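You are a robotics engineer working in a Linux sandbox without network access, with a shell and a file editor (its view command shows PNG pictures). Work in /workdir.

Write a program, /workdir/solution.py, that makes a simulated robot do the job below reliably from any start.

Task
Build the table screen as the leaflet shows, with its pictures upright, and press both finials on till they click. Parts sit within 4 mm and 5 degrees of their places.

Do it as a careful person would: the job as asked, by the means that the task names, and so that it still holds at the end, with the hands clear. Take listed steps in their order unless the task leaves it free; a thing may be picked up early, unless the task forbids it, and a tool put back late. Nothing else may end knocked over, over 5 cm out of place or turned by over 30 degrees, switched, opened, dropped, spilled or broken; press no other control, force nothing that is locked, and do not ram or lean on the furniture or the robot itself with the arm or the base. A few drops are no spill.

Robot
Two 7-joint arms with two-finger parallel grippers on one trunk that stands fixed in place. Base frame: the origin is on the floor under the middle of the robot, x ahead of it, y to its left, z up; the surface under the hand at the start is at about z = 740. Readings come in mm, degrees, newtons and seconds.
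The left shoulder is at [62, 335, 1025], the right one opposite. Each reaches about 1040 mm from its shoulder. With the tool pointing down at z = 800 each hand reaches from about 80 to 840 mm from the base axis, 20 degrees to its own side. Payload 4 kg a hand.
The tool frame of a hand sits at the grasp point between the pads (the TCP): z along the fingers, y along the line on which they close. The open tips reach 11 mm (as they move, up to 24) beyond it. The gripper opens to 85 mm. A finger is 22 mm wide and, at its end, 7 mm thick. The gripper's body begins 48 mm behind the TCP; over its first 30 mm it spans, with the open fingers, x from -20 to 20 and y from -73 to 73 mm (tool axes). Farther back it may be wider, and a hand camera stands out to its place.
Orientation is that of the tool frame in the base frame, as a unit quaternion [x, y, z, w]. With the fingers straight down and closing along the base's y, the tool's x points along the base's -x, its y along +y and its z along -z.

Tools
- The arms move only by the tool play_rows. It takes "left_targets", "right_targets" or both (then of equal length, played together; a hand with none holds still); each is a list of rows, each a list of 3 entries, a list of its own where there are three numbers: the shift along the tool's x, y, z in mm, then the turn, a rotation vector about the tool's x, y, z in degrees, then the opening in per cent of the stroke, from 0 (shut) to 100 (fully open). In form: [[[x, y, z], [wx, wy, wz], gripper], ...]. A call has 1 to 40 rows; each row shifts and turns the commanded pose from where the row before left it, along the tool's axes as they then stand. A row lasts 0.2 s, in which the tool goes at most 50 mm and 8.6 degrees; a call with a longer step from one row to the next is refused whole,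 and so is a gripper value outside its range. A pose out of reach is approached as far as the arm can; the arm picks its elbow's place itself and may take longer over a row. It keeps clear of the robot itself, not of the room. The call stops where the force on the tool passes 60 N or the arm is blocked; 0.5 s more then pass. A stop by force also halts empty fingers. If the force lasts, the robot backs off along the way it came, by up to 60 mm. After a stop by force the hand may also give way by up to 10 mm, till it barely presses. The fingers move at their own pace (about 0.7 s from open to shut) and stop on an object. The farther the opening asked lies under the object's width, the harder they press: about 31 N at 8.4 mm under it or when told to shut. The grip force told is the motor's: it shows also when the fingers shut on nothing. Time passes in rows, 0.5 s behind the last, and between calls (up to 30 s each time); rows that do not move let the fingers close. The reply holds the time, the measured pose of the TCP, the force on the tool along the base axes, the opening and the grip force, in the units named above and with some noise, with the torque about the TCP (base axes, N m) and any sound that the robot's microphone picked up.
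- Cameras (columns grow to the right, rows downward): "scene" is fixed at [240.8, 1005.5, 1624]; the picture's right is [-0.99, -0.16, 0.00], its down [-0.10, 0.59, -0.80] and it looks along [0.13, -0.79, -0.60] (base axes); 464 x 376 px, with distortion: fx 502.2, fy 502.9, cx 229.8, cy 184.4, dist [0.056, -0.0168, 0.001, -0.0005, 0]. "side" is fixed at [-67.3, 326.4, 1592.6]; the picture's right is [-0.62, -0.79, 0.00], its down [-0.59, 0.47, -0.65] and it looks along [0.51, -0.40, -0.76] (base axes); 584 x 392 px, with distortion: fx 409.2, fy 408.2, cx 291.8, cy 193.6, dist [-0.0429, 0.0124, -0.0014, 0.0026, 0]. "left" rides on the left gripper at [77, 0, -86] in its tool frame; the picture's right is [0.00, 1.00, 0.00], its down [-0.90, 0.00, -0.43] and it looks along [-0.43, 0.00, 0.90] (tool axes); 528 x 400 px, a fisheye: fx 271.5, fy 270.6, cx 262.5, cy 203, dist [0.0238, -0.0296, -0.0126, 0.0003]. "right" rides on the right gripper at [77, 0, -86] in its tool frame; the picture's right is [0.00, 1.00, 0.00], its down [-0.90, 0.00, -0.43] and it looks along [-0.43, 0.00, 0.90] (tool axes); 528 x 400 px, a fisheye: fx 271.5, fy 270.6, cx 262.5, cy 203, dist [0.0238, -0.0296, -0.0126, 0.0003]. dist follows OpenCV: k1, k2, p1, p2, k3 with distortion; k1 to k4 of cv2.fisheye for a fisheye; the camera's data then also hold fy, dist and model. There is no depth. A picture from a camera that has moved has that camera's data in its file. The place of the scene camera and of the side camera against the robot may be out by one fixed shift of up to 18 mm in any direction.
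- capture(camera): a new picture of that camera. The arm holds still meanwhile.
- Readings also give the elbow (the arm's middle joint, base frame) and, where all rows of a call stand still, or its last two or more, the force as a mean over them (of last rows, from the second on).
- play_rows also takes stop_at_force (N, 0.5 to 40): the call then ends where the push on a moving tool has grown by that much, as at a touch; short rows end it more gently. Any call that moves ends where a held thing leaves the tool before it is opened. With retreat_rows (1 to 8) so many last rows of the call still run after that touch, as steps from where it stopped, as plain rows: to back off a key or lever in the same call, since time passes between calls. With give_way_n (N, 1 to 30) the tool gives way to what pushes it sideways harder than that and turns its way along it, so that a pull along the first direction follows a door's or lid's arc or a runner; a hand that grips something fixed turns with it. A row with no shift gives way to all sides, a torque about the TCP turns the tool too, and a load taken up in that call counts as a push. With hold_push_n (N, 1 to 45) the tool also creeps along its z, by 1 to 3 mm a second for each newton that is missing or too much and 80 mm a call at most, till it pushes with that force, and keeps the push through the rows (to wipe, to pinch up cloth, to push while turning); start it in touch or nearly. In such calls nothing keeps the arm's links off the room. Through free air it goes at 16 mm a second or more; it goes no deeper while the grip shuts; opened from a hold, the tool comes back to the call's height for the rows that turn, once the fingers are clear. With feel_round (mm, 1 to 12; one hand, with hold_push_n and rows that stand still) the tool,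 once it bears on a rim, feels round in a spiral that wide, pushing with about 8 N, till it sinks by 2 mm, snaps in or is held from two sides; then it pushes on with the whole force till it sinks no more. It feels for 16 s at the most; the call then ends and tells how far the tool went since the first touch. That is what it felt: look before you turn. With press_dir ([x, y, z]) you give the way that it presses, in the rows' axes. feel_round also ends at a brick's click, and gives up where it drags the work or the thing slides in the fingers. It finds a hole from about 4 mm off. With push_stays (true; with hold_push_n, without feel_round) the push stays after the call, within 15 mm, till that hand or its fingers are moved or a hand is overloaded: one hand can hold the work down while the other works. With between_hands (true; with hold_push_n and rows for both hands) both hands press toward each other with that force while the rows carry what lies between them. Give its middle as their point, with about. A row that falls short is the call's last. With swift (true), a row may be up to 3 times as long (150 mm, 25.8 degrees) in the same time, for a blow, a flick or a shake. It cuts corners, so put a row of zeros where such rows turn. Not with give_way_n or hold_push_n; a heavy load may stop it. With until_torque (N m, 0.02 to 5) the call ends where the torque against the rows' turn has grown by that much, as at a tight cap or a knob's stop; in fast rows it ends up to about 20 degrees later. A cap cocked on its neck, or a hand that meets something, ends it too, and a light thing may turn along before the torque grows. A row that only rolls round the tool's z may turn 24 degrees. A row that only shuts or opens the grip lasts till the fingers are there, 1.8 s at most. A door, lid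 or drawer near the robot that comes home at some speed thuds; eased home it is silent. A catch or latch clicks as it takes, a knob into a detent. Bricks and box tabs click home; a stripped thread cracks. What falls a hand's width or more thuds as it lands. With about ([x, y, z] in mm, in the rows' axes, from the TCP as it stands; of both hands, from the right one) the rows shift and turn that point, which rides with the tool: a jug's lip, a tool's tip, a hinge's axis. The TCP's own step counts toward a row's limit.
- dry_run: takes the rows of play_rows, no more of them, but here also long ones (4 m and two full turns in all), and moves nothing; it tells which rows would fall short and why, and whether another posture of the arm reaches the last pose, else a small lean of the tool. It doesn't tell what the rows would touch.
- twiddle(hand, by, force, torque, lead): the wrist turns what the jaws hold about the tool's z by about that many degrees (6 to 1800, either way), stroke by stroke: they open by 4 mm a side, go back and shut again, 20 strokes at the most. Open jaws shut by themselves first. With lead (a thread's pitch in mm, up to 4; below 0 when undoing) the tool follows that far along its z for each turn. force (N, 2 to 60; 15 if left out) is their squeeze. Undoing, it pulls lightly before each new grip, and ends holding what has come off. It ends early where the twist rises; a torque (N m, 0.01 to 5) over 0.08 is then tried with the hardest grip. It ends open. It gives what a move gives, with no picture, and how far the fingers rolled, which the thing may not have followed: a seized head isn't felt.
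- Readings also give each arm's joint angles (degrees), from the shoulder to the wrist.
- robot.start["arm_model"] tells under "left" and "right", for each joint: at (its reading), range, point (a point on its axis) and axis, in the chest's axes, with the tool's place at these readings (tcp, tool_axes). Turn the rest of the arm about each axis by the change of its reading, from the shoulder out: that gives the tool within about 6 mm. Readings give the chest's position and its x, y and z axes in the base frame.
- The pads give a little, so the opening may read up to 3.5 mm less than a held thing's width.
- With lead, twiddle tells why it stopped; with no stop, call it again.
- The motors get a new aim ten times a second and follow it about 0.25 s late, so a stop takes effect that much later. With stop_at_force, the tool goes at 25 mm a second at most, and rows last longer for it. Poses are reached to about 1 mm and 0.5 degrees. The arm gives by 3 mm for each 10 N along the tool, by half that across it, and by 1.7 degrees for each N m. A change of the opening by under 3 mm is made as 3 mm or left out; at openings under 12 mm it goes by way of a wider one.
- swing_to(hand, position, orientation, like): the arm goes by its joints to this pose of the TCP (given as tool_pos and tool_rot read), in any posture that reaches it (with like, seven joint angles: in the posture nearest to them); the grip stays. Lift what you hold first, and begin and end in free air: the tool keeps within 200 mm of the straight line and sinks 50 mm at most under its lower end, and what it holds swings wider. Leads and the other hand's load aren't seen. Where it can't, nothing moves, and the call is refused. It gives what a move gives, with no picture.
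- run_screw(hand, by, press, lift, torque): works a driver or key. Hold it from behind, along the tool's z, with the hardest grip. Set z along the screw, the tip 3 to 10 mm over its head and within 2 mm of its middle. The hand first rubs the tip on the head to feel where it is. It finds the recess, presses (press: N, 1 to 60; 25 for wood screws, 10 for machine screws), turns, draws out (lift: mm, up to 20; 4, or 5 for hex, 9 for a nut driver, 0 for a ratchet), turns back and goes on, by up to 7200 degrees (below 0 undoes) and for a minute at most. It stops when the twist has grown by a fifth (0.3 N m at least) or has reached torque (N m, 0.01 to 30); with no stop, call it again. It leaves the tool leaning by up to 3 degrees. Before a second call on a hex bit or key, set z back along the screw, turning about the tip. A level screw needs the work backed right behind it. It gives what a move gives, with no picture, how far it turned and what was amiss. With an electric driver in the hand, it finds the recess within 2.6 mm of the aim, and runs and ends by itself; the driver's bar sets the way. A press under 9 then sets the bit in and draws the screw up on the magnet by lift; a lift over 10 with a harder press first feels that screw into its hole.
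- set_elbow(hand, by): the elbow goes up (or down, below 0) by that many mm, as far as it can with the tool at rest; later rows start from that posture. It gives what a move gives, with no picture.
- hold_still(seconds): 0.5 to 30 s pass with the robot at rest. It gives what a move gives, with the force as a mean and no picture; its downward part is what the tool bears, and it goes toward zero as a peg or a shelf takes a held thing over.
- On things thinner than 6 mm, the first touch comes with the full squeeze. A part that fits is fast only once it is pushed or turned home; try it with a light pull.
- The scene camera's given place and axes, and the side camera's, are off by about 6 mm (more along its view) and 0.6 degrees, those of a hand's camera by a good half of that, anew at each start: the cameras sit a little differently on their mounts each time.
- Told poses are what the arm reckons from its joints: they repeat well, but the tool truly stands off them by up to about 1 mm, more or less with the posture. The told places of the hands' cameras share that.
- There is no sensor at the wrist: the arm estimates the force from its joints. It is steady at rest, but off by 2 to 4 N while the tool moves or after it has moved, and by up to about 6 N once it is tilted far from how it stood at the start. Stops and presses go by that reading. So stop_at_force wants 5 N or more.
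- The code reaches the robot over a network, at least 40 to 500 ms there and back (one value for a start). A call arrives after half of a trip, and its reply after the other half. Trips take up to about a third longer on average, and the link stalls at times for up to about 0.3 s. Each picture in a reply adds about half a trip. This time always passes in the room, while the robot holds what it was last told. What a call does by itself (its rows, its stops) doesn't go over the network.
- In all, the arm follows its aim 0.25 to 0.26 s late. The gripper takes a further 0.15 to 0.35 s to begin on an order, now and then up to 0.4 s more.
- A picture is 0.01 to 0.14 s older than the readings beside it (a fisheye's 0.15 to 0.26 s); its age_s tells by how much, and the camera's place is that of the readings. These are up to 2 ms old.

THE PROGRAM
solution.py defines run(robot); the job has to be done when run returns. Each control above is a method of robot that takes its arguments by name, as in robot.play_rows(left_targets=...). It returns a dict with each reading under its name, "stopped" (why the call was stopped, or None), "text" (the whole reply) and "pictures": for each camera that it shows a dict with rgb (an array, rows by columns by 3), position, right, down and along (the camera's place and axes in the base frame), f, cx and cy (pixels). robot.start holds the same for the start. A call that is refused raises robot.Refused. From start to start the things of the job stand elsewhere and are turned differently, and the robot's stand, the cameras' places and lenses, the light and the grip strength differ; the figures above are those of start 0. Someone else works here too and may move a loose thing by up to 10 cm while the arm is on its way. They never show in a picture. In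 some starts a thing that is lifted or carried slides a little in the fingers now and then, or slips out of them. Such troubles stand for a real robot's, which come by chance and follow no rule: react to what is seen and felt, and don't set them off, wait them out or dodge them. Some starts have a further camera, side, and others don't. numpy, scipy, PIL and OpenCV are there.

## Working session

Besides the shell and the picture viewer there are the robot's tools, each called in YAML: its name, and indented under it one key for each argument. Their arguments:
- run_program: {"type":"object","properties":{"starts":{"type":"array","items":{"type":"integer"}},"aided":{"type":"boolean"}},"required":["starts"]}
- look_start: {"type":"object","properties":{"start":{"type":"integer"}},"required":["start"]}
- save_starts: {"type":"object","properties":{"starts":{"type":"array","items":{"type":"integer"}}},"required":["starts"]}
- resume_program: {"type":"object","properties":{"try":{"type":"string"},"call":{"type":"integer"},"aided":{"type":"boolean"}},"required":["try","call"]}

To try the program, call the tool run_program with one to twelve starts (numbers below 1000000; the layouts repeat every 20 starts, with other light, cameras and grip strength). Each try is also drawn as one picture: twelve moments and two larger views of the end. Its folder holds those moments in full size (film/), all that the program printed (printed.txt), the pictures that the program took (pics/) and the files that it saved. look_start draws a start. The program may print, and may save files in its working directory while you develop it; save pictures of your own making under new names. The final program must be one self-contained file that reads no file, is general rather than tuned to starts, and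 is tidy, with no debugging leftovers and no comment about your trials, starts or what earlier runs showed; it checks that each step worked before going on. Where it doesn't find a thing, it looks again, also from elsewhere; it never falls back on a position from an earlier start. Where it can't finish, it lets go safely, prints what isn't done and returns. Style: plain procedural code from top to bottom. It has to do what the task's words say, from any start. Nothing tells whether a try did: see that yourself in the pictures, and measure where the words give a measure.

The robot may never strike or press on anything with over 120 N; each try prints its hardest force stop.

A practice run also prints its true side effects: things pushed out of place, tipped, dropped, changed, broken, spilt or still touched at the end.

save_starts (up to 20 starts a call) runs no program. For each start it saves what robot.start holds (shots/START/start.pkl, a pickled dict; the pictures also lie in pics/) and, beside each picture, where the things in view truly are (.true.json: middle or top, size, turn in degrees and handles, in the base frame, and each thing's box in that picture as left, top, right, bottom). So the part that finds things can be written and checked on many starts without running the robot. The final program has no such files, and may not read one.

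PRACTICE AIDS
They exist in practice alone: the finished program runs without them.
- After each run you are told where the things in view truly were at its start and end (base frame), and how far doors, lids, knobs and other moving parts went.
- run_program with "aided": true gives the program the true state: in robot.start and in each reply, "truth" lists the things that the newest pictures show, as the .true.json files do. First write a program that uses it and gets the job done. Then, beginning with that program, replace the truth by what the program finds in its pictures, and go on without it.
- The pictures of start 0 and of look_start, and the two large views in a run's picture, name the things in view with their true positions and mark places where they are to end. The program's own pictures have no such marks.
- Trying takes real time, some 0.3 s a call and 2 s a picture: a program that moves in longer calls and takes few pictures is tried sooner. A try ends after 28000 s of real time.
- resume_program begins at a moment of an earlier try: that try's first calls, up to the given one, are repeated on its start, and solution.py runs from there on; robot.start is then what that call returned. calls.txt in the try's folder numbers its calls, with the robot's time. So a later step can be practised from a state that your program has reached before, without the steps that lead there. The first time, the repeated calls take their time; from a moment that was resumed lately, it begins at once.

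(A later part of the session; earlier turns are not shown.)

View /workdir/v/a.png

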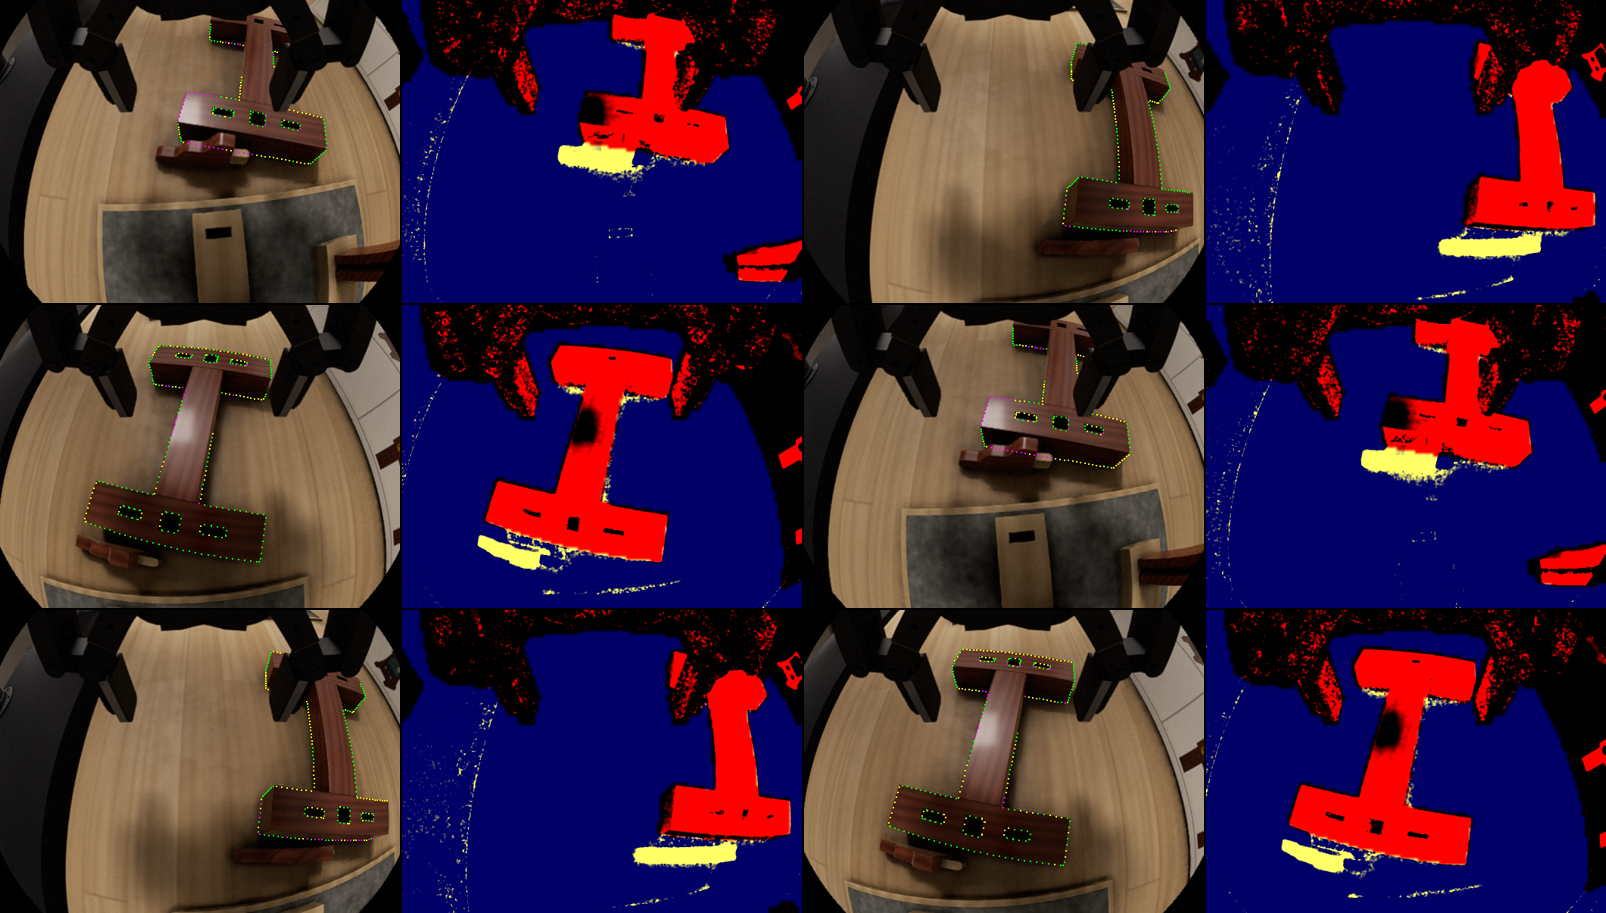

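```bash
cd /workdir; cat > /tmp/e3.py <<'EOF'
exec(open('/workdir/tools/ed.py').read())
sub(D,'''        total = 0.0
        for view, image in images:
            pixels = project(view, spots)
            shown = 1 if facing is None else np.maximum(0, (facing * unit(view["pose"][:3, 3] - spots)).sum(-1))
            total = total + shown * in_picture(view, pixels) * sample(image, pixels)
''','''        total = -1.0 * (spots[..., 2] < TABLE - 2)
        for view, image in images:
            pixels, towards = project(view, spots), (view["pose"][:3, 3] - spots) / 200
            size = 1 if facing is None else np.maximum(0, (facing * unit(towards)).sum(-1)) / (towards ** 2).sum(-1)
            total += size * in_picture(view, pixels) * sample(image, pixels)
''')
EOF
python3 /tmp/e3.py; export OMP_NUM_THREADS=1;  python3 tools/t17.py 023_start42 023_start50; python3 tools/t15.py 023_start42:1:brace 023_start50:1:brace 023_start43:1:post 023_start41:1:post
```

```text
023_start42 143 brace 1s moved [ 90.32 173.38] sh 0.54 E [ 0.62 -1.13 -0.64] tilt 92/90 up [ 1.   -0.01 -0.03]
023_start42 179 brace 4s moved [24.64 90.02] sh 0.61 E [ 0.44 -1.35 -0.5 ] tilt 90/90 up [ 1. -0. -0.]
023_start42 215 brace 3s moved [31.43 62.45] sh 0.48 E [-4.79  3.34  0.91] tilt 11/35 up [-0.18 -0.08  0.98]
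023_start42 277 brace 3s moved [ 87.73 173.93] sh 0.73 E [-0.12 -0.31  0.44] tilt 89/90 up [ 1.   -0.03  0.01]
023_start42 313 brace 1s moved [ 89.18 177.16] sh 0.76 E [ 0.96 -1.22 -0.75] tilt 92/90 up [ 1.    0.01 -0.03]
023_start42 349 brace 3s moved [ 99.06 174.14] sh 0.67 E [ 0.38 -0.55 -0.35] tilt 89/90 up [ 1.   -0.01  0.01]
023_start42 385 brace 1s moved [ 90.27 173.01] sh 0.59 E [ 0.08 -0.65  0.08] tilt 90/90 up [ 1.   -0.02 -0.  ]
023_start42 421 brace 3s moved [ 88.57 172.42] sh 0.73 E [-0.06 -0.08  0.4 ] tilt 88/90 up [ 1.   -0.03  0.03]
023_start50 68 brace 4s moved [21.83 90.81] sh 0.79 E [-1.08 -0.49 -0.01] tilt 90/90 up [ 1.    0.01 -0.01]
023_start50 106 brace 4s moved [22.16 90.27] sh 0.77 E [-0.8  -0.49  0.11] tilt 90/90 up [ 1.    0.   -0.01]
023_start50 144 brace 1s moved [23.06 90.02] sh 0.88 E [-0.38 -0.68 -0.5 ] tilt 90/90 up [ 1. -0. -0.]
023_start50 180 brace 4s moved [21.41 90.01] sh 0.70 E [-0.91 -0.49 -0.33] tilt 90/90 up [ 1.   -0.   -0.01]
023_start50 218 brace 1s moved [21.65 90.11] sh 0.74 E [-0.64 -0.57 -0.5 ] tilt 90/90 up [ 1.  0. -0.]
023_start50 256 brace 4s moved [21.36 90.35] sh 0.79 E [-0.84 -0.63  0.05] tilt 91/90 up [ 1.    0.   -0.01]
023_start50 294 brace 1s moved [23.09 90.36] sh 0.81 E [-0.24 -0.85 -0.83] tilt 90/90 up [ 1.    0.01 -0.  ]
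023_start42 1 42 [((340.0, -48.0, 778.0), -145.0, 0), ((396.0, -416.0, 789.0), -100.0, 0), ((407.0, -355.0, 789.0), -100.0, 0), ((418.0, -294.0, 789.0), -100.0, 0)]
t 4.896203994750977 112
   [337.8  -49.72 774.96] 2 -57 -> (array([339.63, -48.82, 778.72]), 0, -55, np.float64(0.85))
   [333.28 -41.74 772.92] 33 134 -> (array([331.61, -41.47, 770.34]), 33, 133, np.float64(0.59))
   [336.99 -43.54 788.84] 119 -51 -> (array([337.05, -43.5 , 786.95]), 116, -73, np.float64(0.54))
   [328.69 -36.3  780.21] 146 124 -> (array([331.67, -34.56, 778.75]), 145, 119, np.float64(0.39))
   [333.7  -39.34 785.93] 152 124 -> None
   [335.77 -45.52 767.6 ] 63 121 -> (array([333.58, -40.45, 768.04]), 35, 124, np.float64(0.55))
023_start50 1 40 [((381.0, -194.0, 763.0), -96.0, 90), ((404.0, -317.0, 789.0), -85.0, 0), ((409.0, -379.0, 789.0), -85.0, 0), ((414.0, -441.0, 789.0), -85.0, 0)]
t 4.820139646530151 112
   [ 387.06 -185.49  754.97] 102 69 -> (array([ 385.47, -185.51,  750.62]), 98, 72, np.float64(0.55))
   [ 382.69 -197.74  762.08] 88 -81 -> (array([ 380.82, -194.97,  761.86]), 90, 161, np.float64(0.68))
   [ 385.65 -187.59  759.95] 96 74 -> (array([ 383.57, -188.41,  758.9 ]), 97, 76, np.float64(0.55))
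   [ 383.81 -199.71  752.39] 99 -78 -> (array([ 382.47, -199.06,  754.11]), 102, -77, np.float64(0.41))
   [ 375.15 -196.09  753.73] 68 -145 -> (array([ 373.22, -196.13,  752.25]), 68, -144, np.float64(0.43))
   [ 380.91 -183.9   750.84] 79 66 -> None
023_start43 1 221 [((338.0, -65.0, 854.0), 61.0, 0), ((562.0, -247.0, 850.0), -161.0, 0)]
t 9.42165732383728 219
   [ 562.22 -244.82  845.34] 1 -28 -> (array([ 564.01, -246.66,  845.34]), 1, 1, np.float64(0.46))
   [ 562.28 -243.47  837.34] 2 71 -> (array([ 563.98, -246.41,  846.69]), 2, 89, np.float64(0.4))
   [ 562.34 -250.75  838.71] 0 -80 -> (array([ 563.28, -247.77,  838.71]), 0, -75, np.float64(0.61))
   [ 564.99 -249.72  852.8 ] 1 25 -> (array([ 563.26, -247.99,  852.8 ]), 1, 20, np.float64(0.65))
   [ 561.05 -251.78  852.65] 2 -2 -> (array([ 563.36, -248.11,  852.33]), 1, 14, np.float64(0.57))
   [ 562.85 -243.86  848.52] 179 74 -> (array([ 563.54, -246.82,  848.52]), 179, 94, np.float64(0.57))
023_start41 1 225 [((188.0, 70.0, 794.0), -127.0, 119), ((188.0, 70.0, 795.0), -127.0, 119), ((396.0, -23.0, 854.0), 147.0, 0)]
t 9.055107116699219 219
   [182.39  72.53 792.32] 62 43 -> (array([190.79,  70.22, 795.56]), 63, 47, np.float64(0.55))
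   [182.13  71.44 792.31] 118 43 -> (array([188.58,  72.97, 794.01]), 120, 43, np.float64(0.66))
   [184.81  70.07 793.19] 63 -129 -> (array([186.32,  69.7 , 794.18]), 61, -132, np.float64(0.49))
   [176.86  72.25 789.2 ] 61 -79 -> (array([183.46,  71.16, 791.09]), 62, -81, np.float64(0.53))
   [183.17  70.17 792.66] 119 -82 -> (array([188.99,  73.54, 793.89]), 120, -83, np.float64(0.69))
   [188.7   68.51 795.5 ] 119 -63 -> None
```

```bash
cd /workdir; cat > /tmp/e4.py <<'EOF'
exec(open('/workdir/tools/ed.py').read())
sub(D,'abs(rest[2, :3]), atol=0.02)','abs(rest[2, :3]), atol=0.002)')
sub(D,'''    (points, normals), chance = skin(kind), np.random.default_rng(0)
''','''    points, normals = skin(kind)
''')
sub(D,'''CLOSE_MATCH = 0.7
''','''CLOSE_MATCH = 0.7
chance = np.random.default_rng(0)
''')
sub(D,'search_freely(kind, views, area, 6)','search_freely(kind, views, area, 10)')
EOF
python3 /tmp/e4.py; cat > tools/fall.py <<'EOF'
"""planner test: a part lies somewhere in some rest; usage fall.py KIND N [seed]"""
import sys; sys.path.insert(0,'/workdir/tools')
from mock import *
from multiprocessing import Pool
def case(arg):
    kind,seed=arg; g=np.random.default_rng(seed); s=int(g.integers(20)); m=module(); st,S=scene_of(m,s); r=Mock(m,st)
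    m.set_up_arms(st); m.scene[:]=[m.thing('table',m.shift(z=740)),m.thing('mast',m.shift(z=740)),m.thing('wall',m.shift(0,-640,740))]+[m.thing(*x) for x in S]
    n=int(g.choice([i for i,x in enumerate(m.SEATS) if x[0]==kind])); base=m.the_base()
    for k,seat in m.SEATS[:n]:
        it=[i for i in m.of_kind(k) if 'seat' not in i][0]; it['seat'],it['pose']=seat,base['pose']@seat
    loose=[i for i in m.of_kind(kind) if 'seat' not in i]; it=loose[0]; m.scene[:]=m.things_about(*loose[1:]); src=m.middle_of(it)
    rests=m.RESTS[kind]+({'brace':[m.turn(),m.turn(y=59.4),m.turn(y=37.3)],'post':[m.turn()]}.get(kind,[]))
    if os.environ.get('REST'): rests=[rests[int(i)] for i in os.environ['REST'].split(',')]
    ri=int(g.integers(len(rests))); others=m.things_about(it)
    while True:
        p=src+(m.middle_of(base)-src)*g.uniform(0,1.1)+g.normal(size=3)*40; T=m.turn(z=g.uniform(0,360))@rests[ri]
        T=m.shift(*(p[:2]-m.carry(T,it['shape']['middle'])[:2]),740-m.carry(T,it['shape']['corners'])[:,2].min())@T; it['pose']=m.laid_down(kind,T)
        if p[0]>260 and m.clearance(dict(it,pose=m.shift(z=1)@it['pose']),others)>0.3: break
    m.fit=lambda *a,**k:[1]; m.find_base=lambda *a:True; m.look=lambda robot,*h:[robot.hold_still(.5)][:0]; m.look_closely=lambda *a:(0,0); m.measure_in_hand=lambda *a,**k:1; m.find_again=lambda *a:(0,0)
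    info=[]
    def cs(robot,hand,item,seat): item['seat'],item['pose']=seat,m.the_base()['pose']@seat
    m.check_seat=cs; co=m.close_on
    def close_on(robot,hand,item,grasp,*a): r.width=grasp['width']; info.append(f"{hand[0]}{grasp['width']:.0f}{'R' if grasp['rough'] else ''}/{grasp['cost']:.0f}"); return co(robot,hand,item,grasp,*a)
    m.close_on=close_on
    for nm in('hand_over','lay_down'):
        def w(*a,f=getattr(m,nm),nm=nm): o=f(*a); info.append(nm.upper()+str(o or '')); return o
        setattr(m,nm,w)
    if os.environ.get('SET'): exec(os.environ['SET'],m.__dict__)
    t=time.time(); start=m.middle_of(it); near=sorted((round(m.distance_between(o,it)),o['kind']) for o in others if o['kind']!='table')[:2]
    for h in m.HANDS: m.park(r,h)
    res='ok'
    try: m.fit_part(r,*m.SEATS[n])
    except m.Trouble as e: res='FAIL '+str(e)
    return f"{seed} L{s} n{n} rest{ri} {start.round()} {near} {res} {time.time()-t:.0f}s {' '.join(info)}"
if __name__=='__main__':
    kind=sys.argv[1]; n=int(sys.argv[2]); s0=int(sys.argv[3]) if len(sys.argv)>3 else 0
    for l in Pool(2).imap(case,[(kind,s0+i) for i in range(n)]): print(l,flush=True)
EOF
export OMP_NUM_THREADS=1; time timeout 550 python3 tools/fall.py brace 30
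```

```text
0 L17 n2 rest3 [368. -78. 778.] [(31, 'post board'), (34, 'finial')] ok 1s r10/0
1 L9 n2 rest4 [ 388. -214.  780.] [(0, 'post board'), (60, 'base')] ok 1s r10/2
2 L16 n1 rest0 [435.  14. 745.] [(4, 'base'), (23, 'brace')] ok 1s l45/3 r10/0 HAND_OVERTrue
3 L16 n0 rest1 [439. -39. 745.] [(33, 'base'), (60, 'finial')] ok 1s r45/3 l10/0 HAND_OVERTrue
4 L14 n3 rest5 [ 462. -273.  782.] [(0, 'post board'), (60, 'base')] ok 1s r10/2
5 L13 n3 rest0 [449. -57. 745.] [(15, 'base'), (25, 'brace')] ok 1s r45/3 l10/0 HAND_OVERTrue
6 L8 n2 rest3 [409.  58. 778.] [(15, 'base'), (54, 'brace')] ok 2s l10/0
7 L18 n2 rest4 [430. -50. 771.] [(18, 'base'), (48, 'brace')] ok 1s l10/4
8 L14 n1 rest1 [564. -62. 745.] [(25, 'base'), (34, 'brace')] ok 2s r45/3 l10/0 HAND_OVERTrue
9 L8 n3 rest5 [428.  26. 773.] [(29, 'base'), (50, 'brace')] ok 1s l10/1
10 L15 n3 rest1 [377.   8. 745.] [(7, 'base'), (23, 'brace')] ok 1s l45/4 r10/0 HAND_OVERTrue
11 L2 n0 rest4 [347. -46. 771.] [(45, 'base'), (60, 'finial')] ok 1s r10/3
12 L12 n1 rest5 [ 540. -163.  773.] [(21, 'post board'), (55, 'base')] ok 1s r10/0
13 L17 n3 rest4 [ 476. -263.  780.] [(0, 'post board'), (9, 'post')] ok 10s r10R/-11 LAY_DOWN r10/0
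14 L3 n3 rest3 [ 280. -110.  778.] [(22, 'base'), (30, 'brace')] ok 1s r10/0
15 L18 n2 rest4 [ 452. -176.  780.] [(0, 'post board'), (60, 'base')] ok 1s r10/0
16 L10 n2 rest4 [ 454. -276.  780.] [(0, 'post board'), (4, 'post')] ok 2s r10/8 l10/2 HAND_OVERTrue
17 L14 n3 rest0 [ 439. -281.  754.] [(0, 'post board'), (38, 'finial')] ok 1s r45/3 l10/0 HAND_OVERTrue
18 L17 n1 rest1 [379. -48. 745.] [(18, 'base'), (49, 'post board')] ok 2s r45/3 l10/0 HAND_OVERTrue
19 L11 n1 rest2 [ 439. -133.  762.] [(1, 'post board'), (39, 'finial')] ok 2s r10/6 l10/0 HAND_OVERTrue
20 L17 n1 rest1 [ 329. -109.  745.] [(5, 'post board'), (23, 'finial')] ok 2s r45/3 l10/0 HAND_OVERTrue
21 L6 n3 rest2 [476. -62. 762.] [(23, 'base'), (33, 'brace')] ok 2s r10/6 l10/0 HAND_OVERTrue
22 L15 n1 rest3 [435. -32. 778.] [(8, 'base'), (60, 'brace')] ok 1s r10/0
23 L0 n2 rest2 [ 318. -246.  772.] [(0, 'post board'), (20, 'finial')] ok 1s r10/7 l10/0 HAND_OVERTrue
24 L7 n1 rest4 [ 421. -225.  780.] [(0, 'post board'), (55, 'base')] ok 1s r10/0
25 L10 n0 rest5 [ 318. -215.  773.] [(13, 'post board'), (39, 'base')] ok 1s r10/0
26 L17 n1 rest3 [ 499. -130.  787.] [(0, 'post board'), (22, 'post')] ok 2s r10/2
27 L0 n2 rest1 [ 368. -231.  754.] [(0, 'post board'), (11, 'finial')] ok 4s r30R/-6 LAY_DOWN r45/3 l10/0 HAND_OVERTrue
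28 L13 n3 rest1 [418.  35. 745.] [(7, 'base'), (35, 'brace')] ok 1s l45/3 r10/0 HAND_OVERTrue
29 L18 n0 rest3 [473. -75. 778.] [(32, 'base'), (47, 'post board')] ok 1s r10/0
real	0m27.244s
user	0m52.709s
sys	0m0.383s
```

```bash
cd /workdir; export OMP_NUM_THREADS=1; for k in brace post "narrow panel" "middle rail" "top rail" finial; do echo == $k; timeout 200 python3 tools/fall.py "$k" 50 100 > /tmp/o.txt; grep -c " ok " /tmp/o.txt; grep -v " ok " /tmp/o.txt | cut -c1-220; grep -c LAY_DOWN /tmp/o.txt; done
```

```text
== brace
47
122 L17 n3 rest1 [ 510. -331.  754.] [(0, 'post board'), (16, 'post')] FAIL no hand can bring the brace to its seat 9s r55R/-6 LAY_DOWN r46R/-13 LAY_DOWN r46R/-13 LAY_DOWN r46R/-13 LAY_DOWN r46R/-13 LAY_DOWN
125 L9 n3 rest0 [ 413. -129.  745.] [(3, 'post board'), (24, 'base')] FAIL there is no way to take the brace 1s 
126 L6 n0 rest0 [ 518. -127.  745.] [(9, 'post board'), (58, 'leaflet')] FAIL no hand can bring the brace to its seat 19s r55R/-4 LAY_DOWN r46R/-13 LAY_DOWN r46R/-13 LAY_DOWN r46R/-13 LAY_DOWN r46R/-13 LAY_DOWN
9
== post
44
116 L4 n4 rest2 [558.   3. 750.] [(15, 'base'), (24, 'brace')] FAIL the right hand finds no place to watch from 3s l20/12
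120 L6 n5 rest1 [ 468. -215.  759.] [(0, 'post board'), (56, 'base')] FAIL there is no way to take the post 1s 
131 L9 n5 rest1 [525. -82. 750.] [(2, 'base'), (13, 'brace')] FAIL there is no way to take the post 1s 
132 L17 n4 rest0 [ 473. -207.  759.] [(0, 'post board'), (60, 'base')] FAIL there is no way to take the post 1s 
136 L19 n4 rest3 [ 461. -227.  750.] [(3, 'post board'), (21, 'finial')] FAIL the left hand cannot get at the post 1s r20/16
137 L9 n5 rest1 [387. -11. 750.] [(27, 'post board'), (30, 'base')] FAIL the left hand cannot get at the post 4s r20/6
4
== narrow panel
44
101 L6 n6 rest0 [499. 184. 743.] [(2, 'panel board'), (20, 'base')] FAIL there is no way to take the narrow panel 1s 
104 L14 n6 rest0 [537.  28. 743.] [(2, 'base'), (27, 'brace')] FAIL there is no way to take the narrow panel 1s 
107 L2 n6 rest0 [342.  39. 743.] [(2, 'base'), (13, 'brace')] FAIL there is no way to take the narrow panel 1s 
109 L11 n6 rest0 [468.  15. 743.] [(2, 'base'), (15, 'brace')] FAIL there is no way to take the narrow panel 1s 
112 L3 n6 rest0 [375.   6. 743.] [(2, 'base'), (19, 'brace')] FAIL there is no way to take the narrow panel 1s 
113 L5 n6 rest0 [505. 228. 743.] [(2, 'top rail'), (4, 'panel board')] FAIL there is no way to take the narrow panel 1s 
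0
== middle rail
50
0
== top rail
49
131 L9 n9 rest1 [439. 143. 750.] [(11, 'base'), (20, 'brace')] FAIL the right hand cannot get at the top rail 3s l12/18
0
== finial
40
102 L8 n10 rest1 [362.  59. 755.] [(15, 'base'), (26, 'brace')] FAIL the left hand has no clear way 11s l18R/-0 LAY_DOWN
103 L11 n10 rest0 [441. -24. 749.] [(15, 'base'), (26, 'brace')] FAIL the right hand has no clear way 4s 
109 L11 n11 rest0 [437.   8. 749.] [(3, 'base'), (17, 'narrow panel')] FAIL there is no way to take the finial 4s 
111 L9 n10 rest1 [ 521. -132.  755.] [(22, 'post board'), (53, 'base')] FAIL the right hand has no clear way 6s r18R/-14
116 L4 n10 rest1 [405. 114. 755.] [(51, 'base'), (58, 'middle rail')] FAIL the left hand has no clear way 5s 
121 L5 n11 rest0 [457.  32. 749.] [(2, 'base'), (17, 'narrow panel')] FAIL there is no way to take the finial 5s 
124 L17 n11 rest1 [337.  88. 755.] [(3, 'base'), (14, 'brace')] FAIL there is no way to take the finial 4s 
129 L11 n10 rest0 [452. -16. 749.] [(15, 'base'), (27, 'brace')] FAIL the right hand has no clear way 19s r25R/-5 LAY_DOWN
133 L10 n11 rest0 [ 431. -246.  758.] [(0, 'post board'), (31, 'base')] FAIL the right hand has no clear way 12s 
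144 L6 n11 rest0 [459.  17. 749.] [(19, 'base'), (35, 'brace')] FAIL the left hand has no clear way 33s r29R/-3 LAY_DOWN
11
```

```bash
cd /workdir; export OMP_NUM_THREADS=1; cat > /tmp/dbgset.py <<'EOF'
_tr=travel
def travel(robot,hand,goal,then=()):
    r=_tr(robot,hand,goal,then)
    if not r:
        others=obstacles(hand); arm=arms[hand]
        h=hand_at(goal,arm['width'])
        print('   no travel',hand,goal[:3,3].round(),goal[:3,2].round(2),'from',aimed(hand)[:3,3].round(),'cl',round(clearance_along(hand,[goal],others),1),round(clearance_along(hand,[aimed(hand)],others),1),'oth',round(clearance_along(hand,[goal,*(() if arms[OTHER[hand]]['held'] else then)],arm_parts(OTHER[hand])),1),'post',len(list(postures(hand,[goal,*then],others))),len(list(postures(hand,[goal,*then],scene))),sorted((round(distance_between(o,h)),o['kind']) for o in others)[:2])
    return r
EOF
export SET="exec(open('/tmp/dbgset.py').read())"; for a in "post 1 136" "post 1 137" "finial 1 103" "finial 1 111" "finial 1 116" "finial 1 133" "finial 1 102"; do python3 tools/fall.py $a | cut -c1-220; done;  python3 tools/fall.py "top rail" 1 131 | cut -c1-220
```

```text
   no travel left [450. 122. 931.] [ 0.43 -0.75 -0.5 ] from [ 430.  480. 1100.] cl 45.0 45.0 oth 45.0 post 0 0 [(54, 'post'), (60, 'base')]
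   no travel left [450. 122. 931.] [ 0.43 -0.75 -0.5 ] from [ 430.  480. 1100.] cl 45.0 45.0 oth 45.0 post 0 0 [(54, 'post'), (60, 'base')]
136 L19 n4 rest3 [ 461. -227.  750.] [(3, 'post board'), (21, 'finial')] FAIL the left hand cannot get at the post 2s r20/16
137 L9 n5 rest1 [387. -11. 750.] [(27, 'post board'), (30, 'base')] FAIL the left hand cannot get at the post 5s r20/6
   no travel right [444. -30. 833.] [-0.  0. -1.] from [ 518.  -89. 1029.] cl 1.8 45.0 oth 45.0 post 9 9 [(2, 'top rail'), (7, 'post')]
   no travel right [444. -30. 833.] [-0.  0. -1.] from [ 518.  -89. 1029.] cl 1.8 45.0 oth 45.0 post 9 9 [(2, 'top rail'), (7, 'post')]
   no travel right [444. -30. 833.] [-0.  0. -1.] from [ 430. -480. 1100.] cl 1.8 45.0 oth 45.0 post 9 9 [(2, 'top rail'), (7, 'post')]
103 L11 n10 rest0 [441. -24. 749.] [(15, 'base'), (26, 'brace')] FAIL the right hand has no clear way 5s 
   no travel right [ 560. -120.  814.] [-0.  0. -1.] from [ 521. -132.  824.] cl -0.1 12.0 oth 45.0 post 10 10 [(0, 'top rail'), (10, 'post')]
   no travel right [ 560. -120.  814.] [-0.  0. -1.] from [ 521. -132.  824.] cl -0.1 12.0 oth 45.0 post 10 10 [(0, 'top rail'), (10, 'post')]
   no travel right [ 560. -120.  814.] [-0.  0. -1.] from [ 430. -480. 1100.] cl -0.1 45.0 oth 45.0 post 10 8 [(0, 'top rail'), (10, 'post')]
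111 L9 n10 rest1 [ 521. -132.  755.] [(22, 'post board'), (53, 'base')] FAIL the right hand has no clear way 6s r18R/-14
   no travel left [405. 114. 832.] [ 0.  0. -1.] from [396. 215. 945.] cl 2.9 45.0 oth 45.0 post 7 7 [(3, 'top rail'), (7, 'plum panel')]
   no travel left [405. 114. 832.] [ 0.  0. -1.] from [396. 215. 945.] cl 2.9 45.0 oth 45.0 post 7 7 [(3, 'top rail'), (7, 'plum panel')]
   no travel left [405. 114. 832.] [ 0.  0. -1.] from [ 430.  480. 1100.] cl 2.9 45.0 oth 45.0 post 7 7 [(3, 'top rail'), (7, 'plum panel')]
116 L4 n10 rest1 [405. 114. 755.] [(51, 'base'), (58, 'middle rail')] FAIL the left hand has no clear way 5s 
133 L10 n11 rest0 [ 431. -246.  758.] [(0, 'post board'), (31, 'base')] FAIL the right hand has no clear way 14s 
   no travel left [370.  16. 829.] [ 0.3  -0.16 -0.94] from [402. -97. 946.] cl 4.7 45.0 oth 45.0 post 10 10 [(5, 'top rail'), (6, 'plum panel')]
   no travel left [370.  16. 829.] [ 0.3  -0.16 -0.94] from [402. -97. 946.] cl 4.7 45.0 oth 45.0 post 10 10 [(5, 'top rail'), (6, 'plum panel')]
   no travel left [370.  16. 829.] [ 0.3  -0.16 -0.94] from [ 430.  480. 1100.] cl 4.7 45.0 oth 45.0 post 10 10 [(5, 'top rail'), (6, 'plum panel')]
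102 L8 n10 rest1 [362.  59. 755.] [(15, 'base'), (26, 'brace')] FAIL the left hand has no clear way 14s l18R/-0 LAY_DOWN
131 L9 n9 rest1 [439. 143. 750.] [(11, 'base'), (20, 'brace')] FAIL the right hand cannot get at the top rail 4s l12/18
```

```bash
cd /workdir; cat > /tmp/e5.py <<'EOF'
exec(open('/workdir/tools/ed.py').read())
cut(C,'def ways_to(','def is_close_by','''def ways_to(hand, goal, then):
    """Clear ways to a pose, one for each final posture that suits the poses to follow: back along the
    fingers if need be, up no higher than needed, a swing, down."""
    arm, others = arms[hand], obstacles(hand)
    rooms = np.array([clearance_along(hand, [pose], others) - 2 for pose in (aimed(hand), goal)])
    wanted = [goal] if arms[OTHER[hand]]["held"] else [goal, *then]
    if rooms[1] < 0 or clearance_along(hand, wanted, arm_parts(OTHER[hand])) < 15:
        return
    ends = sorted(postures(hand, [goal, *then], others),
                  key=lambda joints: abs(joints - arm["joints"]).sum() + 1.5 * abs(joints[2]) + abs(joints[4]))[:4]
    for margin, back, end in product((15, 4), (0, 60, 120), ends):
        start, margins = aimed(hand) @ shift(z=-back), np.minimum(margin, rooms)
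''' + open(C).read().split('''        start = aimed(hand) @ shift(z=-back)
''')[1].split('def is_close_by')[0])
sub(E,'''def room_to_take(''','''def open_above(pose, width, others):
    """Whether the hand can come straight down to a pose."""
    return all(clearance(hand_at(shift(z=up) @ pose, width), others) > 4.5 for up in range(0, 240, 30))


def room_to_take(''')
sub(E,'''        if all(clearance(hand_at(one, grasp["width"] + spare), others) > 1.2 for one in way_in(pose)):
            effort = strain(hand, [way_in(pose)[-1], pose, shift(z=STAND_OFF) @ pose], others)
            return (grasp["width"] + spare, effort + (16 - spare) / 4 + 6 * failures) if effort < np.inf else None
''','''        opening, above = grasp["width"] + spare, [way_in(pose)[-1], shift(z=55) @ pose]
        if all(clearance(hand_at(one, opening), others) > 1.2 for one in way_in(pose)):
            effort = strain(hand, [above[0], pose, above[1]], others) + (16 - spare) / 4 + 6 * failures
            return (opening, effort) if effort < np.inf and all(open_above(one, opening, others) for one in above) else None
''')
sub(E,'''        reach(robot, hand, way_in(pose)[-1], [pose, shift(z=STAND_OFF) @ pose])
''','''        failed_holds.append(pose)
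        reach(robot, hand, way_in(pose)[-1], [pose, shift(z=55) @ pose])
        failed_holds.pop()
''')
sub(E,'''            if np.ptp(heights) < 1 and heights.max() < TABLE + BOARD + 1 and clearance(
                    hand_at(pose, arm["width"] + 12), others) > 0.5 and reachable(hand, way_in(pose)[::-4], others):
''','''            if (np.ptp(heights) < 1 and heights.max() < TABLE + BOARD + 1
                    and clearance(hand_at(pose, arm["width"] + 12), others) > 0.5
                    and open_above(shift(z=15) @ pose, arm["width"] + 12, others)
                    and reachable(hand, way_in(pose)[::-4], others)):
''')
sub(F,'''        giving, taking = (way_in(pose @ one)[::4] for one in (hold, grasp["pose"]))
''','''        giving, taking = ([pose @ one @ shift(z=-back) for back in (0, 1.6 * STAND_OFF)] for one in (hold, grasp["pose"]))
''')
sub(F,'''strain(taker, taking, others + limbs(giver, joints)) < 5:''','''strain(taker, taking[::-1], others + limbs(giver, joints)) < 5:''')
EOF
python3 /tmp/e5.py; sed -n '/^def ways_to/,/^def is_close/p' src/c_motion.py | tail -16; export OMP_NUM_THREADS=1; for k in brace post "top rail" finial; do echo == $k; timeout 250 python3 tools/fall.py "$k" 50 100 > /tmp/o.txt; grep -c " ok " /tmp/o.txt; grep -v " ok " /tmp/o.txt | cut -c1-220; grep -c LAY_DOWN /tmp/o.txt; done
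```

```text
    if rooms[1] < 0 or clearance_along(hand, wanted, arm_parts(OTHER[hand])) < 15:
        return
    ends = sorted(postures(hand, [goal, *then], others),
                  key=lambda joints: abs(joints - arm["joints"]).sum() + 1.5 * abs(joints[2]) + abs(joints[4]))[:4]
    for margin, back, end in product((15, 4), (0, 60, 120), ends):
        start, margins = aimed(hand) @ shift(z=-back), np.minimum(margin, rooms)
        joints = slide(hand, arm["joints"], aimed(hand), start, others, margins[0]) if back else arm["joints"]
        heights = np.arange(min(start[2, 3], goal[2, 3]), 1250, 35) if joints is not None else []
        for (top, first), (above, second) in zip(climb(hand, start, joints, heights, others, margins[0]),
                                                 climb(hand, goal, end, heights, others, margins[1])):
            if comfortable(hand, second, others, 3) and swing_is_clear(hand, first, second, others):
                yield start, top, first, second, above
                break


def is_close_by(hand, goal, then):
== brace
47
122 L17 n3 rest1 [ 510. -331.  754.] [(0, 'post board'), (16, 'post')] FAIL no hand can bring the brace to its seat 20s r55R/-6 LAY_DOWN r46R/-13 LAY_DOWN r46R/-13 LAY_DOWN r46R/-13 LAY_DOWN r46R/-13 LAY_DOWN
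125 L9 n3 rest0 [ 413. -129.  745.] [(3, 'post board'), (24, 'base')] FAIL there is no way to take the brace 1s 
126 L6 n0 rest0 [ 518. -127.  745.] [(9, 'post board'), (58, 'leaflet')] FAIL no hand can bring the brace to its seat 33s r55R/-4 LAY_DOWN r46R/-13 LAY_DOWN r46R/-13 LAY_DOWN r46R/-13 LAY_DOWN r46R/-13 LAY_DOWN
9
== post
46
116 L4 n4 rest2 [558.   3. 750.] [(15, 'base'), (24, 'brace')] FAIL the right hand finds no place to watch from 4s l20/12
120 L6 n5 rest1 [ 468. -215.  759.] [(0, 'post board'), (56, 'base')] FAIL there is no way to take the post 1s 
131 L9 n5 rest1 [525. -82. 750.] [(2, 'base'), (13, 'brace')] FAIL there is no way to take the post 1s 
132 L17 n4 rest0 [ 473. -207.  759.] [(0, 'post board'), (60, 'base')] FAIL there is no way to take the post 1s 
4
== top rail
50
0
== finial
Still running in the background as job /tmp/bash_jobs.1000/92eb485c23e1 (pid 9569).
```

```bash
sleep 100; cat /tmp/bash_jobs.1000/92eb485c23e1/stdout | tail -12; cat /tmp/o.txt | awk '{print}' | cut -c1-160 | grep -v " [0-9]s "
```

```text
== top rail
50
0
== finial
44
102 L8 n10 rest1 [362.  59. 755.] [(15, 'base'), (26, 'brace')] FAIL no hand can bring the finial to its seat 30s l18R/-2 LAY_DOWN l18R/-14 LAY_DOWN l18R/-14 LAY_DOWN l18R/-14 LAY_DOWN l18R/-14 LAY_DOWN
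109 L11 n11 rest0 [437.   8. 749.] [(3, 'base'), (17, 'narrow panel')] FAIL there is no way to take the finial 4s 
121 L5 n11 rest0 [457.  32. 749.] [(2, 'base'), (17, 'narrow panel')] FAIL there is no way to take the finial 6s 
124 L17 n11 rest1 [337.  88. 755.] [(3, 'base'), (14, 'brace')] FAIL there is no way to take the finial 4s 
135 L9 n11 rest1 [450. 129. 755.] [(5, 'base'), (16, 'brace')] FAIL there is no way to take the finial 5s 
144 L6 n11 rest0 [459.  17. 749.] [(19, 'base'), (35, 'brace')] FAIL no hand can bring the finial to its seat 63s r31R/-2 LAY_DOWN r31R/-12 LAY_DOWN r31R/-12 LAY_DOWN r31R/-12 LAY_DOWN r31R/-12 LAY_DOWN
14
101 L6 n11 rest1 [432. -35. 755.] [(20, 'base'), (32, 'brace')] ok 12s r18R/-7 LAY_DOWN r18/6
102 L8 n10 rest1 [362.  59. 755.] [(15, 'base'), (26, 'brace')] FAIL no hand can bring the finial to its seat 30s l18R/-2 LAY_DOWN l18R/-14 LAY_DOWN l18R/-14 LA
103 L11 n10 rest0 [441. -24. 749.] [(15, 'base'), (26, 'brace')] ok 13s r27R/-5 LAY_DOWN r18/2
111 L9 n10 rest1 [ 521. -132.  755.] [(22, 'post board'), (53, 'base')] ok 12s r18R/-14 LAY_DOWN r18/6
112 L3 n10 rest1 [412. -87. 755.] [(4, 'base'), (14, 'brace')] ok 10s r18R/-14 LAY_DOWN r18/6
116 L4 n10 rest1 [405. 114. 755.] [(51, 'base'), (58, 'middle rail')] ok 13s l18R/-15 LAY_DOWN l18/6
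118 L7 n11 rest1 [ 442. -138.  755.] [(2, 'base'), (13, 'brace')] ok 13s r18R/-5 LAY_DOWN r18/6
129 L11 n10 rest0 [452. -16. 749.] [(15, 'base'), (27, 'brace')] ok 16s r25R/-5 LAY_DOWN r18/1
131 L9 n11 rest0 [430. -83. 749.] [(13, 'base'), (23, 'brace')] ok 12s r31R/-11 LAY_DOWN r18/0
133 L10 n11 rest0 [ 431. -246.  758.] [(0, 'post board'), (31, 'base')] ok 19s r31R/-8 LAY_DOWN r18/0
142 L0 n10 rest1 [410. -81. 755.] [(8, 'base'), (20, 'brace')] ok 10s r18R/-5 LAY_DOWN r18/6
144 L6 n11 rest0 [459.  17. 749.] [(19, 'base'), (35, 'brace')] FAIL no hand can bring the finial to its seat 63s r31R/-2 LAY_DOWN r31R/-12 LAY_DOWN r31R/-12 LA
```

```bash
cd /workdir; python3 tools/calls.py runs/017_start19 334 342 120 | cut -c1-260; python3 - <<'EOF'
import pickle
L=pickle.load(open('/workdir/runs/017_start19/log.pkl','rb'))
for i in (330,341,345,352,360):
    for e in L[i:i+4]:
        if isinstance(e[2],dict):
            for t in e[2].get('truth') or []:
                if 'plum' in t['name'] or 'panel board' in t['name']: print(i,t)
EOF
for r in 017_start1 020_start29 020_start31; do c=$(grep -a "heard\|leaves\|left the" runs/$r/notes.txt | head -3 | cut -c1-200); echo "$r $c"; done
```

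```text
334 capture left
335 play_ l 641.6 2r [ 0.1 -0.9 10.2] [0. 0. 0.] g26  -> [590.7 278.3 904.5] F [-1.  -2.2  0.6] w 22.0 0.0 q [  6  37   1  80  -1  62 -98] 
336 play_ l 643.6 5r [ 0.  0. 35.] [0. 0. 0.] g26 {'stop_at_force': 10} -> [590.6 278.  869.3] F [-0.4 -1.2  0.3] w 22.0 0.1 q [  6  40   0  83   0  57 -98] 
337 play_ l 645.7 7r [ 0.  0. 20.] [0. 0. 0.] g26 {'stop_at_force': 8} -> [590.5 278.  848.8] F [-0.1 -1.2  0.8] w 22.0 0.0 q [  6  41   0  84   0  54 -98] 
338 play_ l 646.9 1r [0 0 0] [0 0 0] g0  -> [590.4 277.8 850. ] F [-0.5 -1.1  0.4] w 5.6 24.4 q [  6  41   0  84   0  54 -98] 
339 play_ l 649.7 11r [  0.   0. -55.] [0. 0. 0.] g0 {'stop_at_force': 20} -> [590.6 278.2 904.3] F [-0.2 -2.  -3.6] w 5.6 24.6 q [  6  37   1  80   0  62 -98] 
340 play_ l 652.1 8r [   0.    0. -210.] [0. 0. 0.] g0  -> [ 590.6  277.9 1113.9] F [-0.3 -0.7 -3.1] w 5.6 24.7 q [  7  32   2  51  -1  98 -97] 
341 swing l 653.8 [53.3 34.4  0.  46.  -0.  99.5  6.1] -> [ 588.6  255.6 1114.6] F [-0.4 -1.9  0.5] w 0.0 19.3 q [  7  32  -2  50   1  98 -94] ['heard: thud', 'stopped (left hand): the held thing left the tool; the commanded pose is now the measured one']
342 play_ l 655.4 1r [0 0 0] [0 0 0] g100  -> [ 588.8  256.8 1114.7] F [-0.7 -1.7 -0.3] w 85.2 0.0 q [  7  32  -1  51   1  97 -94] 
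330 {'name': 'plum blossom panel', 'centre': [591.0, 278.0, 801.0], 'size': [152.0, 6.0, 104.0], 'yaw': -87.0, 'tilt': 0, 'foot_top_z': [749.0, 853.0]}
330 {'name': 'panel board', 'centre': [496.0, 273.0, 751.0], 'size': [240.0, 240.0, 23.0], 'yaw': -87.0, 'tilt': 0, 'foot_top_z': [740.0, 763.0]}
330 {'name': 'plum blossom panel', 'centre': [591.0, 278.0, 801.0], 'size': [152.0, 6.0, 104.0], 'yaw': -87.0, 'tilt': 0, 'foot_top_z': [749.0, 853.0]}
330 {'name': 'panel board', 'centre': [496.0, 273.0, 751.0], 'size': [240.0, 240.0, 23.0], 'yaw': -87.0, 'tilt': 0, 'foot_top_z': [740.0, 763.0]}
330 {'name': 'plum blossom panel', 'centre': [591.0, 278.0, 801.0], 'size': [152.0, 6.0, 104.0], 'yaw': -87.0, 'tilt': 0, 'foot_top_z': [749.0, 853.0]}
330 {'name': 'panel board', 'centre': [496.0, 273.0, 751.0], 'size': [240.0, 240.0, 23.0], 'yaw': -87.0, 'tilt': 0, 'foot_top_z': [740.0, 763.0]}
330 {'name': 'plum blossom panel', 'centre': [591.0, 278.0, 801.0], 'size': [152.0, 6.0, 104.0], 'yaw': -87.0, 'tilt': 0, 'foot_top_z': [749.0, 853.0]}
330 {'name': 'panel board', 'centre': [496.0, 273.0, 751.0], 'size': [240.0, 240.0, 23.0], 'yaw': -87.0, 'tilt': 0, 'foot_top_z': [740.0, 763.0]}
341 {'name': 'plum blossom panel', 'centre': [532.0, 268.0, 766.0], 'size': [152.0, 6.0, 104.0], 'yaw': -93.0, 'tilt': 90, 'foot_top_z': [763.0, 769.0]}
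341 {'name': 'panel board', 'centre': [496.0, 273.0, 751.0], 'size': [240.0, 240.0, 23.0], 'yaw': -87.0, 'tilt': 0, 'foot_top_z': [740.0, 763.0]}
341 {'name': 'plum blossom panel', 'centre': [532.0, 268.0, 766.0], 'size': [152.0, 6.0, 104.0], 'yaw': -93.0, 'tilt': 90, 'foot_top_z': [763.0, 769.0]}
341 {'name': 'panel board', 'centre': [496.0, 273.0, 751.0], 'size': [240.0, 240.0, 23.0], 'yaw': -87.0, 'tilt': 0, 'foot_top_z': [740.0, 763.0]}
341 {'name': 'plum blossom panel', 'centre': [532.0, 268.0, 766.0], 'size': [152.0, 6.0, 104.0], 'yaw': -93.0, 'tilt': 90, 'foot_top_z': [763.0, 769.0]}
341 {'name': 'panel board', 'centre': [496.0, 273.0, 751.0], 'size': [240.0, 240.0, 23.0], 'yaw': -87.0, 'tilt': 0, 'foot_top_z': [740.0, 763.0]}
341 {'name': 'plum blossom panel', 'centre': [532.0, 268.0, 766.0], 'size': [152.0, 6.0, 104.0], 'yaw': -93.0, 'tilt': 90, 'foot_top_z': [763.0, 769.0]}
341 {'name': 'panel board', 'centre': [496.0, 273.0, 751.0], 'size': [240.0, 240.0, 23.0], 'yaw': -87.0, 'tilt': 0, 'foot_top_z': [740.0, 763.0]}
345 {'name': 'plum blossom panel', 'centre': [532.0, 268.0, 766.0], 'size': [152.0, 6.0, 104.0], 'yaw': -93.0, 'tilt': 90, 'foot_top_z': [763.0, 769.0]}
345 {'name': 'panel board', 'centre': [496.0, 273.0, 751.0], 'size': [240.0, 240.0, 23.0], 'yaw': -87.0, 'tilt': 0, 'foot_top_z': [740.0, 763.0]}
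345 {'name': 'plum blossom panel', 'centre': [532.0, 268.0, 766.0], 'size': [152.0, 6.0, 104.0], 'yaw': -93.0, 'tilt': 90, 'foot_top_z': [763.0, 769.0]}
345 {'name': 'panel board', 'centre': [496.0, 273.0, 751.0], 'size': [240.0, 240.0, 23.0], 'yaw': -87.0, 'tilt': 0, 'foot_top_z': [740.0, 763.0]}
345 {'name': 'plum blossom panel', 'centre': [532.0, 268.0, 766.0], 'size': [152.0, 6.0, 104.0], 'yaw': -93.0, 'tilt': 90, 'foot_top_z': [763.0, 769.0]}
345 {'name': 'panel board', 'centre': [496.0, 273.0, 751.0], 'size': [240.0, 240.0, 23.0], 'yaw': -87.0, 'tilt': 0, 'foot_top_z': [740.0, 763.0]}
345 {'name': 'plum blossom panel', 'centre': [532.0, 268.0, 766.0], 'size': [152.0, 6.0, 104.0], 'yaw': -93.0, 'tilt': 90, 'foot_top_z': [763.0, 769.0]}
345 {'name': 'panel board', 'centre': [496.0, 273.0, 751.0], 'size': [240.0, 240.0, 23.0], 'yaw': -87.0, 'tilt': 0, 'foot_top_z': [740.0, 763.0]}
352 {'name': 'plum blossom panel', 'centre': [532.0, 268.0, 766.0], 'size': [152.0, 6.0, 104.0], 'yaw': -93.0, 'tilt': 90, 'foot_top_z': [763.0, 769.0]}
352 {'name': 'panel board', 'centre': [496.0, 273.0, 751.0], 'size': [240.0, 240.0, 23.0], 'yaw': -87.0, 'tilt': 0, 'foot_top_z': [740.0, 763.0]}
352 {'name': 'plum blossom panel', 'centre': [532.0, 268.0, 766.0], 'size': [152.0, 6.0, 104.0], 'yaw': -93.0, 'tilt': 90, 'foot_top_z': [763.0, 769.0]}
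352 {'name': 'panel board', 'centre': [496.0, 273.0, 751.0], 'size': [240.0, 240.0, 23.0], 'yaw': -87.0, 'tilt': 0, 'foot_top_z': [740.0, 763.0]}
352 {'name': 'plum blossom panel', 'centre': [532.0, 268.0, 766.0], 'size': [152.0, 6.0, 104.0], 'yaw': -93.0, 'tilt': 90, 'foot_top_z': [763.0, 769.0]}
352 {'name': 'panel board', 'centre': [496.0, 273.0, 751.0], 'size': [240.0, 240.0, 23.0], 'yaw': -87.0, 'tilt': 0, 'foot_top_z': [740.0, 763.0]}
352 {'name': 'plum blossom panel', 'centre': [532.0, 268.0, 766.0], 'size': [152.0, 6.0, 104.0], 'yaw': -93.0, 'tilt': 90, 'foot_top_z': [763.0, 769.0]}
352 {'name': 'panel board', 'centre': [496.0, 273.0, 751.0], 'size': [240.0, 240.0, 23.0], 'yaw': -87.0, 'tilt': 0, 'foot_top_z': [740.0, 763.0]}
360 {'name': 'plum blossom panel', 'centre': [532.0, 268.0, 766.0], 'size': [152.0, 6.0, 104.0], 'yaw': -93.0, 'tilt': 90, 'foot_top_z': [763.0, 769.0]}
360 {'name': 'panel board', 'centre': [496.0, 273.0, 751.0], 'size': [240.0, 240.0, 23.0], 'yaw': -87.0, 'tilt': 0, 'foot_top_z': [740.0, 763.0]}
360 {'name': 'plum blossom panel', 'centre': [532.0, 268.0, 766.0], 'size': [152.0, 6.0, 104.0], 'yaw': -93.0, 'tilt': 90, 'foot_top_z': [763.0, 769.0]}
360 {'name': 'panel board', 'centre': [496.0, 273.0, 751.0], 'size': [240.0, 240.0, 23.0], 'yaw': -87.0, 'tilt': 0, 'foot_top_z': [740.0, 763.0]}
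360 {'name': 'plum blossom panel', 'centre': [532.0, 268.0, 766.0], 'size': [152.0, 6.0, 104.0], 'yaw': -93.0, 'tilt': 90, 'foot_top_z': [763.0, 769.0]}
360 {'name': 'panel board', 'centre': [496.0, 273.0, 751.0], 'size': [240.0, 240.0, 23.0], 'yaw': -87.0, 'tilt': 0, 'foot_top_z': [740.0, 763.0]}
360 {'name': 'plum blossom panel', 'centre': [532.0, 268.0, 766.0], 'size': [152.0, 6.0, 104.0], 'yaw': -93.0, 'tilt': 90, 'foot_top_z': [763.0, 769.0]}
360 {'name': 'panel board', 'centre': [496.0, 273.0, 751.0], 'size': [240.0, 240.0, 23.0], 'yaw': -87.0, 'tilt': 0, 'foot_top_z': [740.0, 763.0]}
017_start1 [316 t608] stop: stopped in row 6 (left hand): the held thing left the tool; the commanded pose is now the measured one ['stopped in row 6 (left hand): the held thing left the tool; the commanded pose
020_start29 [287 t668] stop: stopped in row 8 (left hand): the held thing left the tool; the commanded pose is now the measured one ['stopped in row 8 (left hand): the held thing left the tool; the commanded pose
020_start31 [260 t478] stop: stopped in row 10 (left hand): the held thing left the tool; the commanded pose is now the measured one ['stopped in row 10 (left hand): the held thing left the tool; the commanded po
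```

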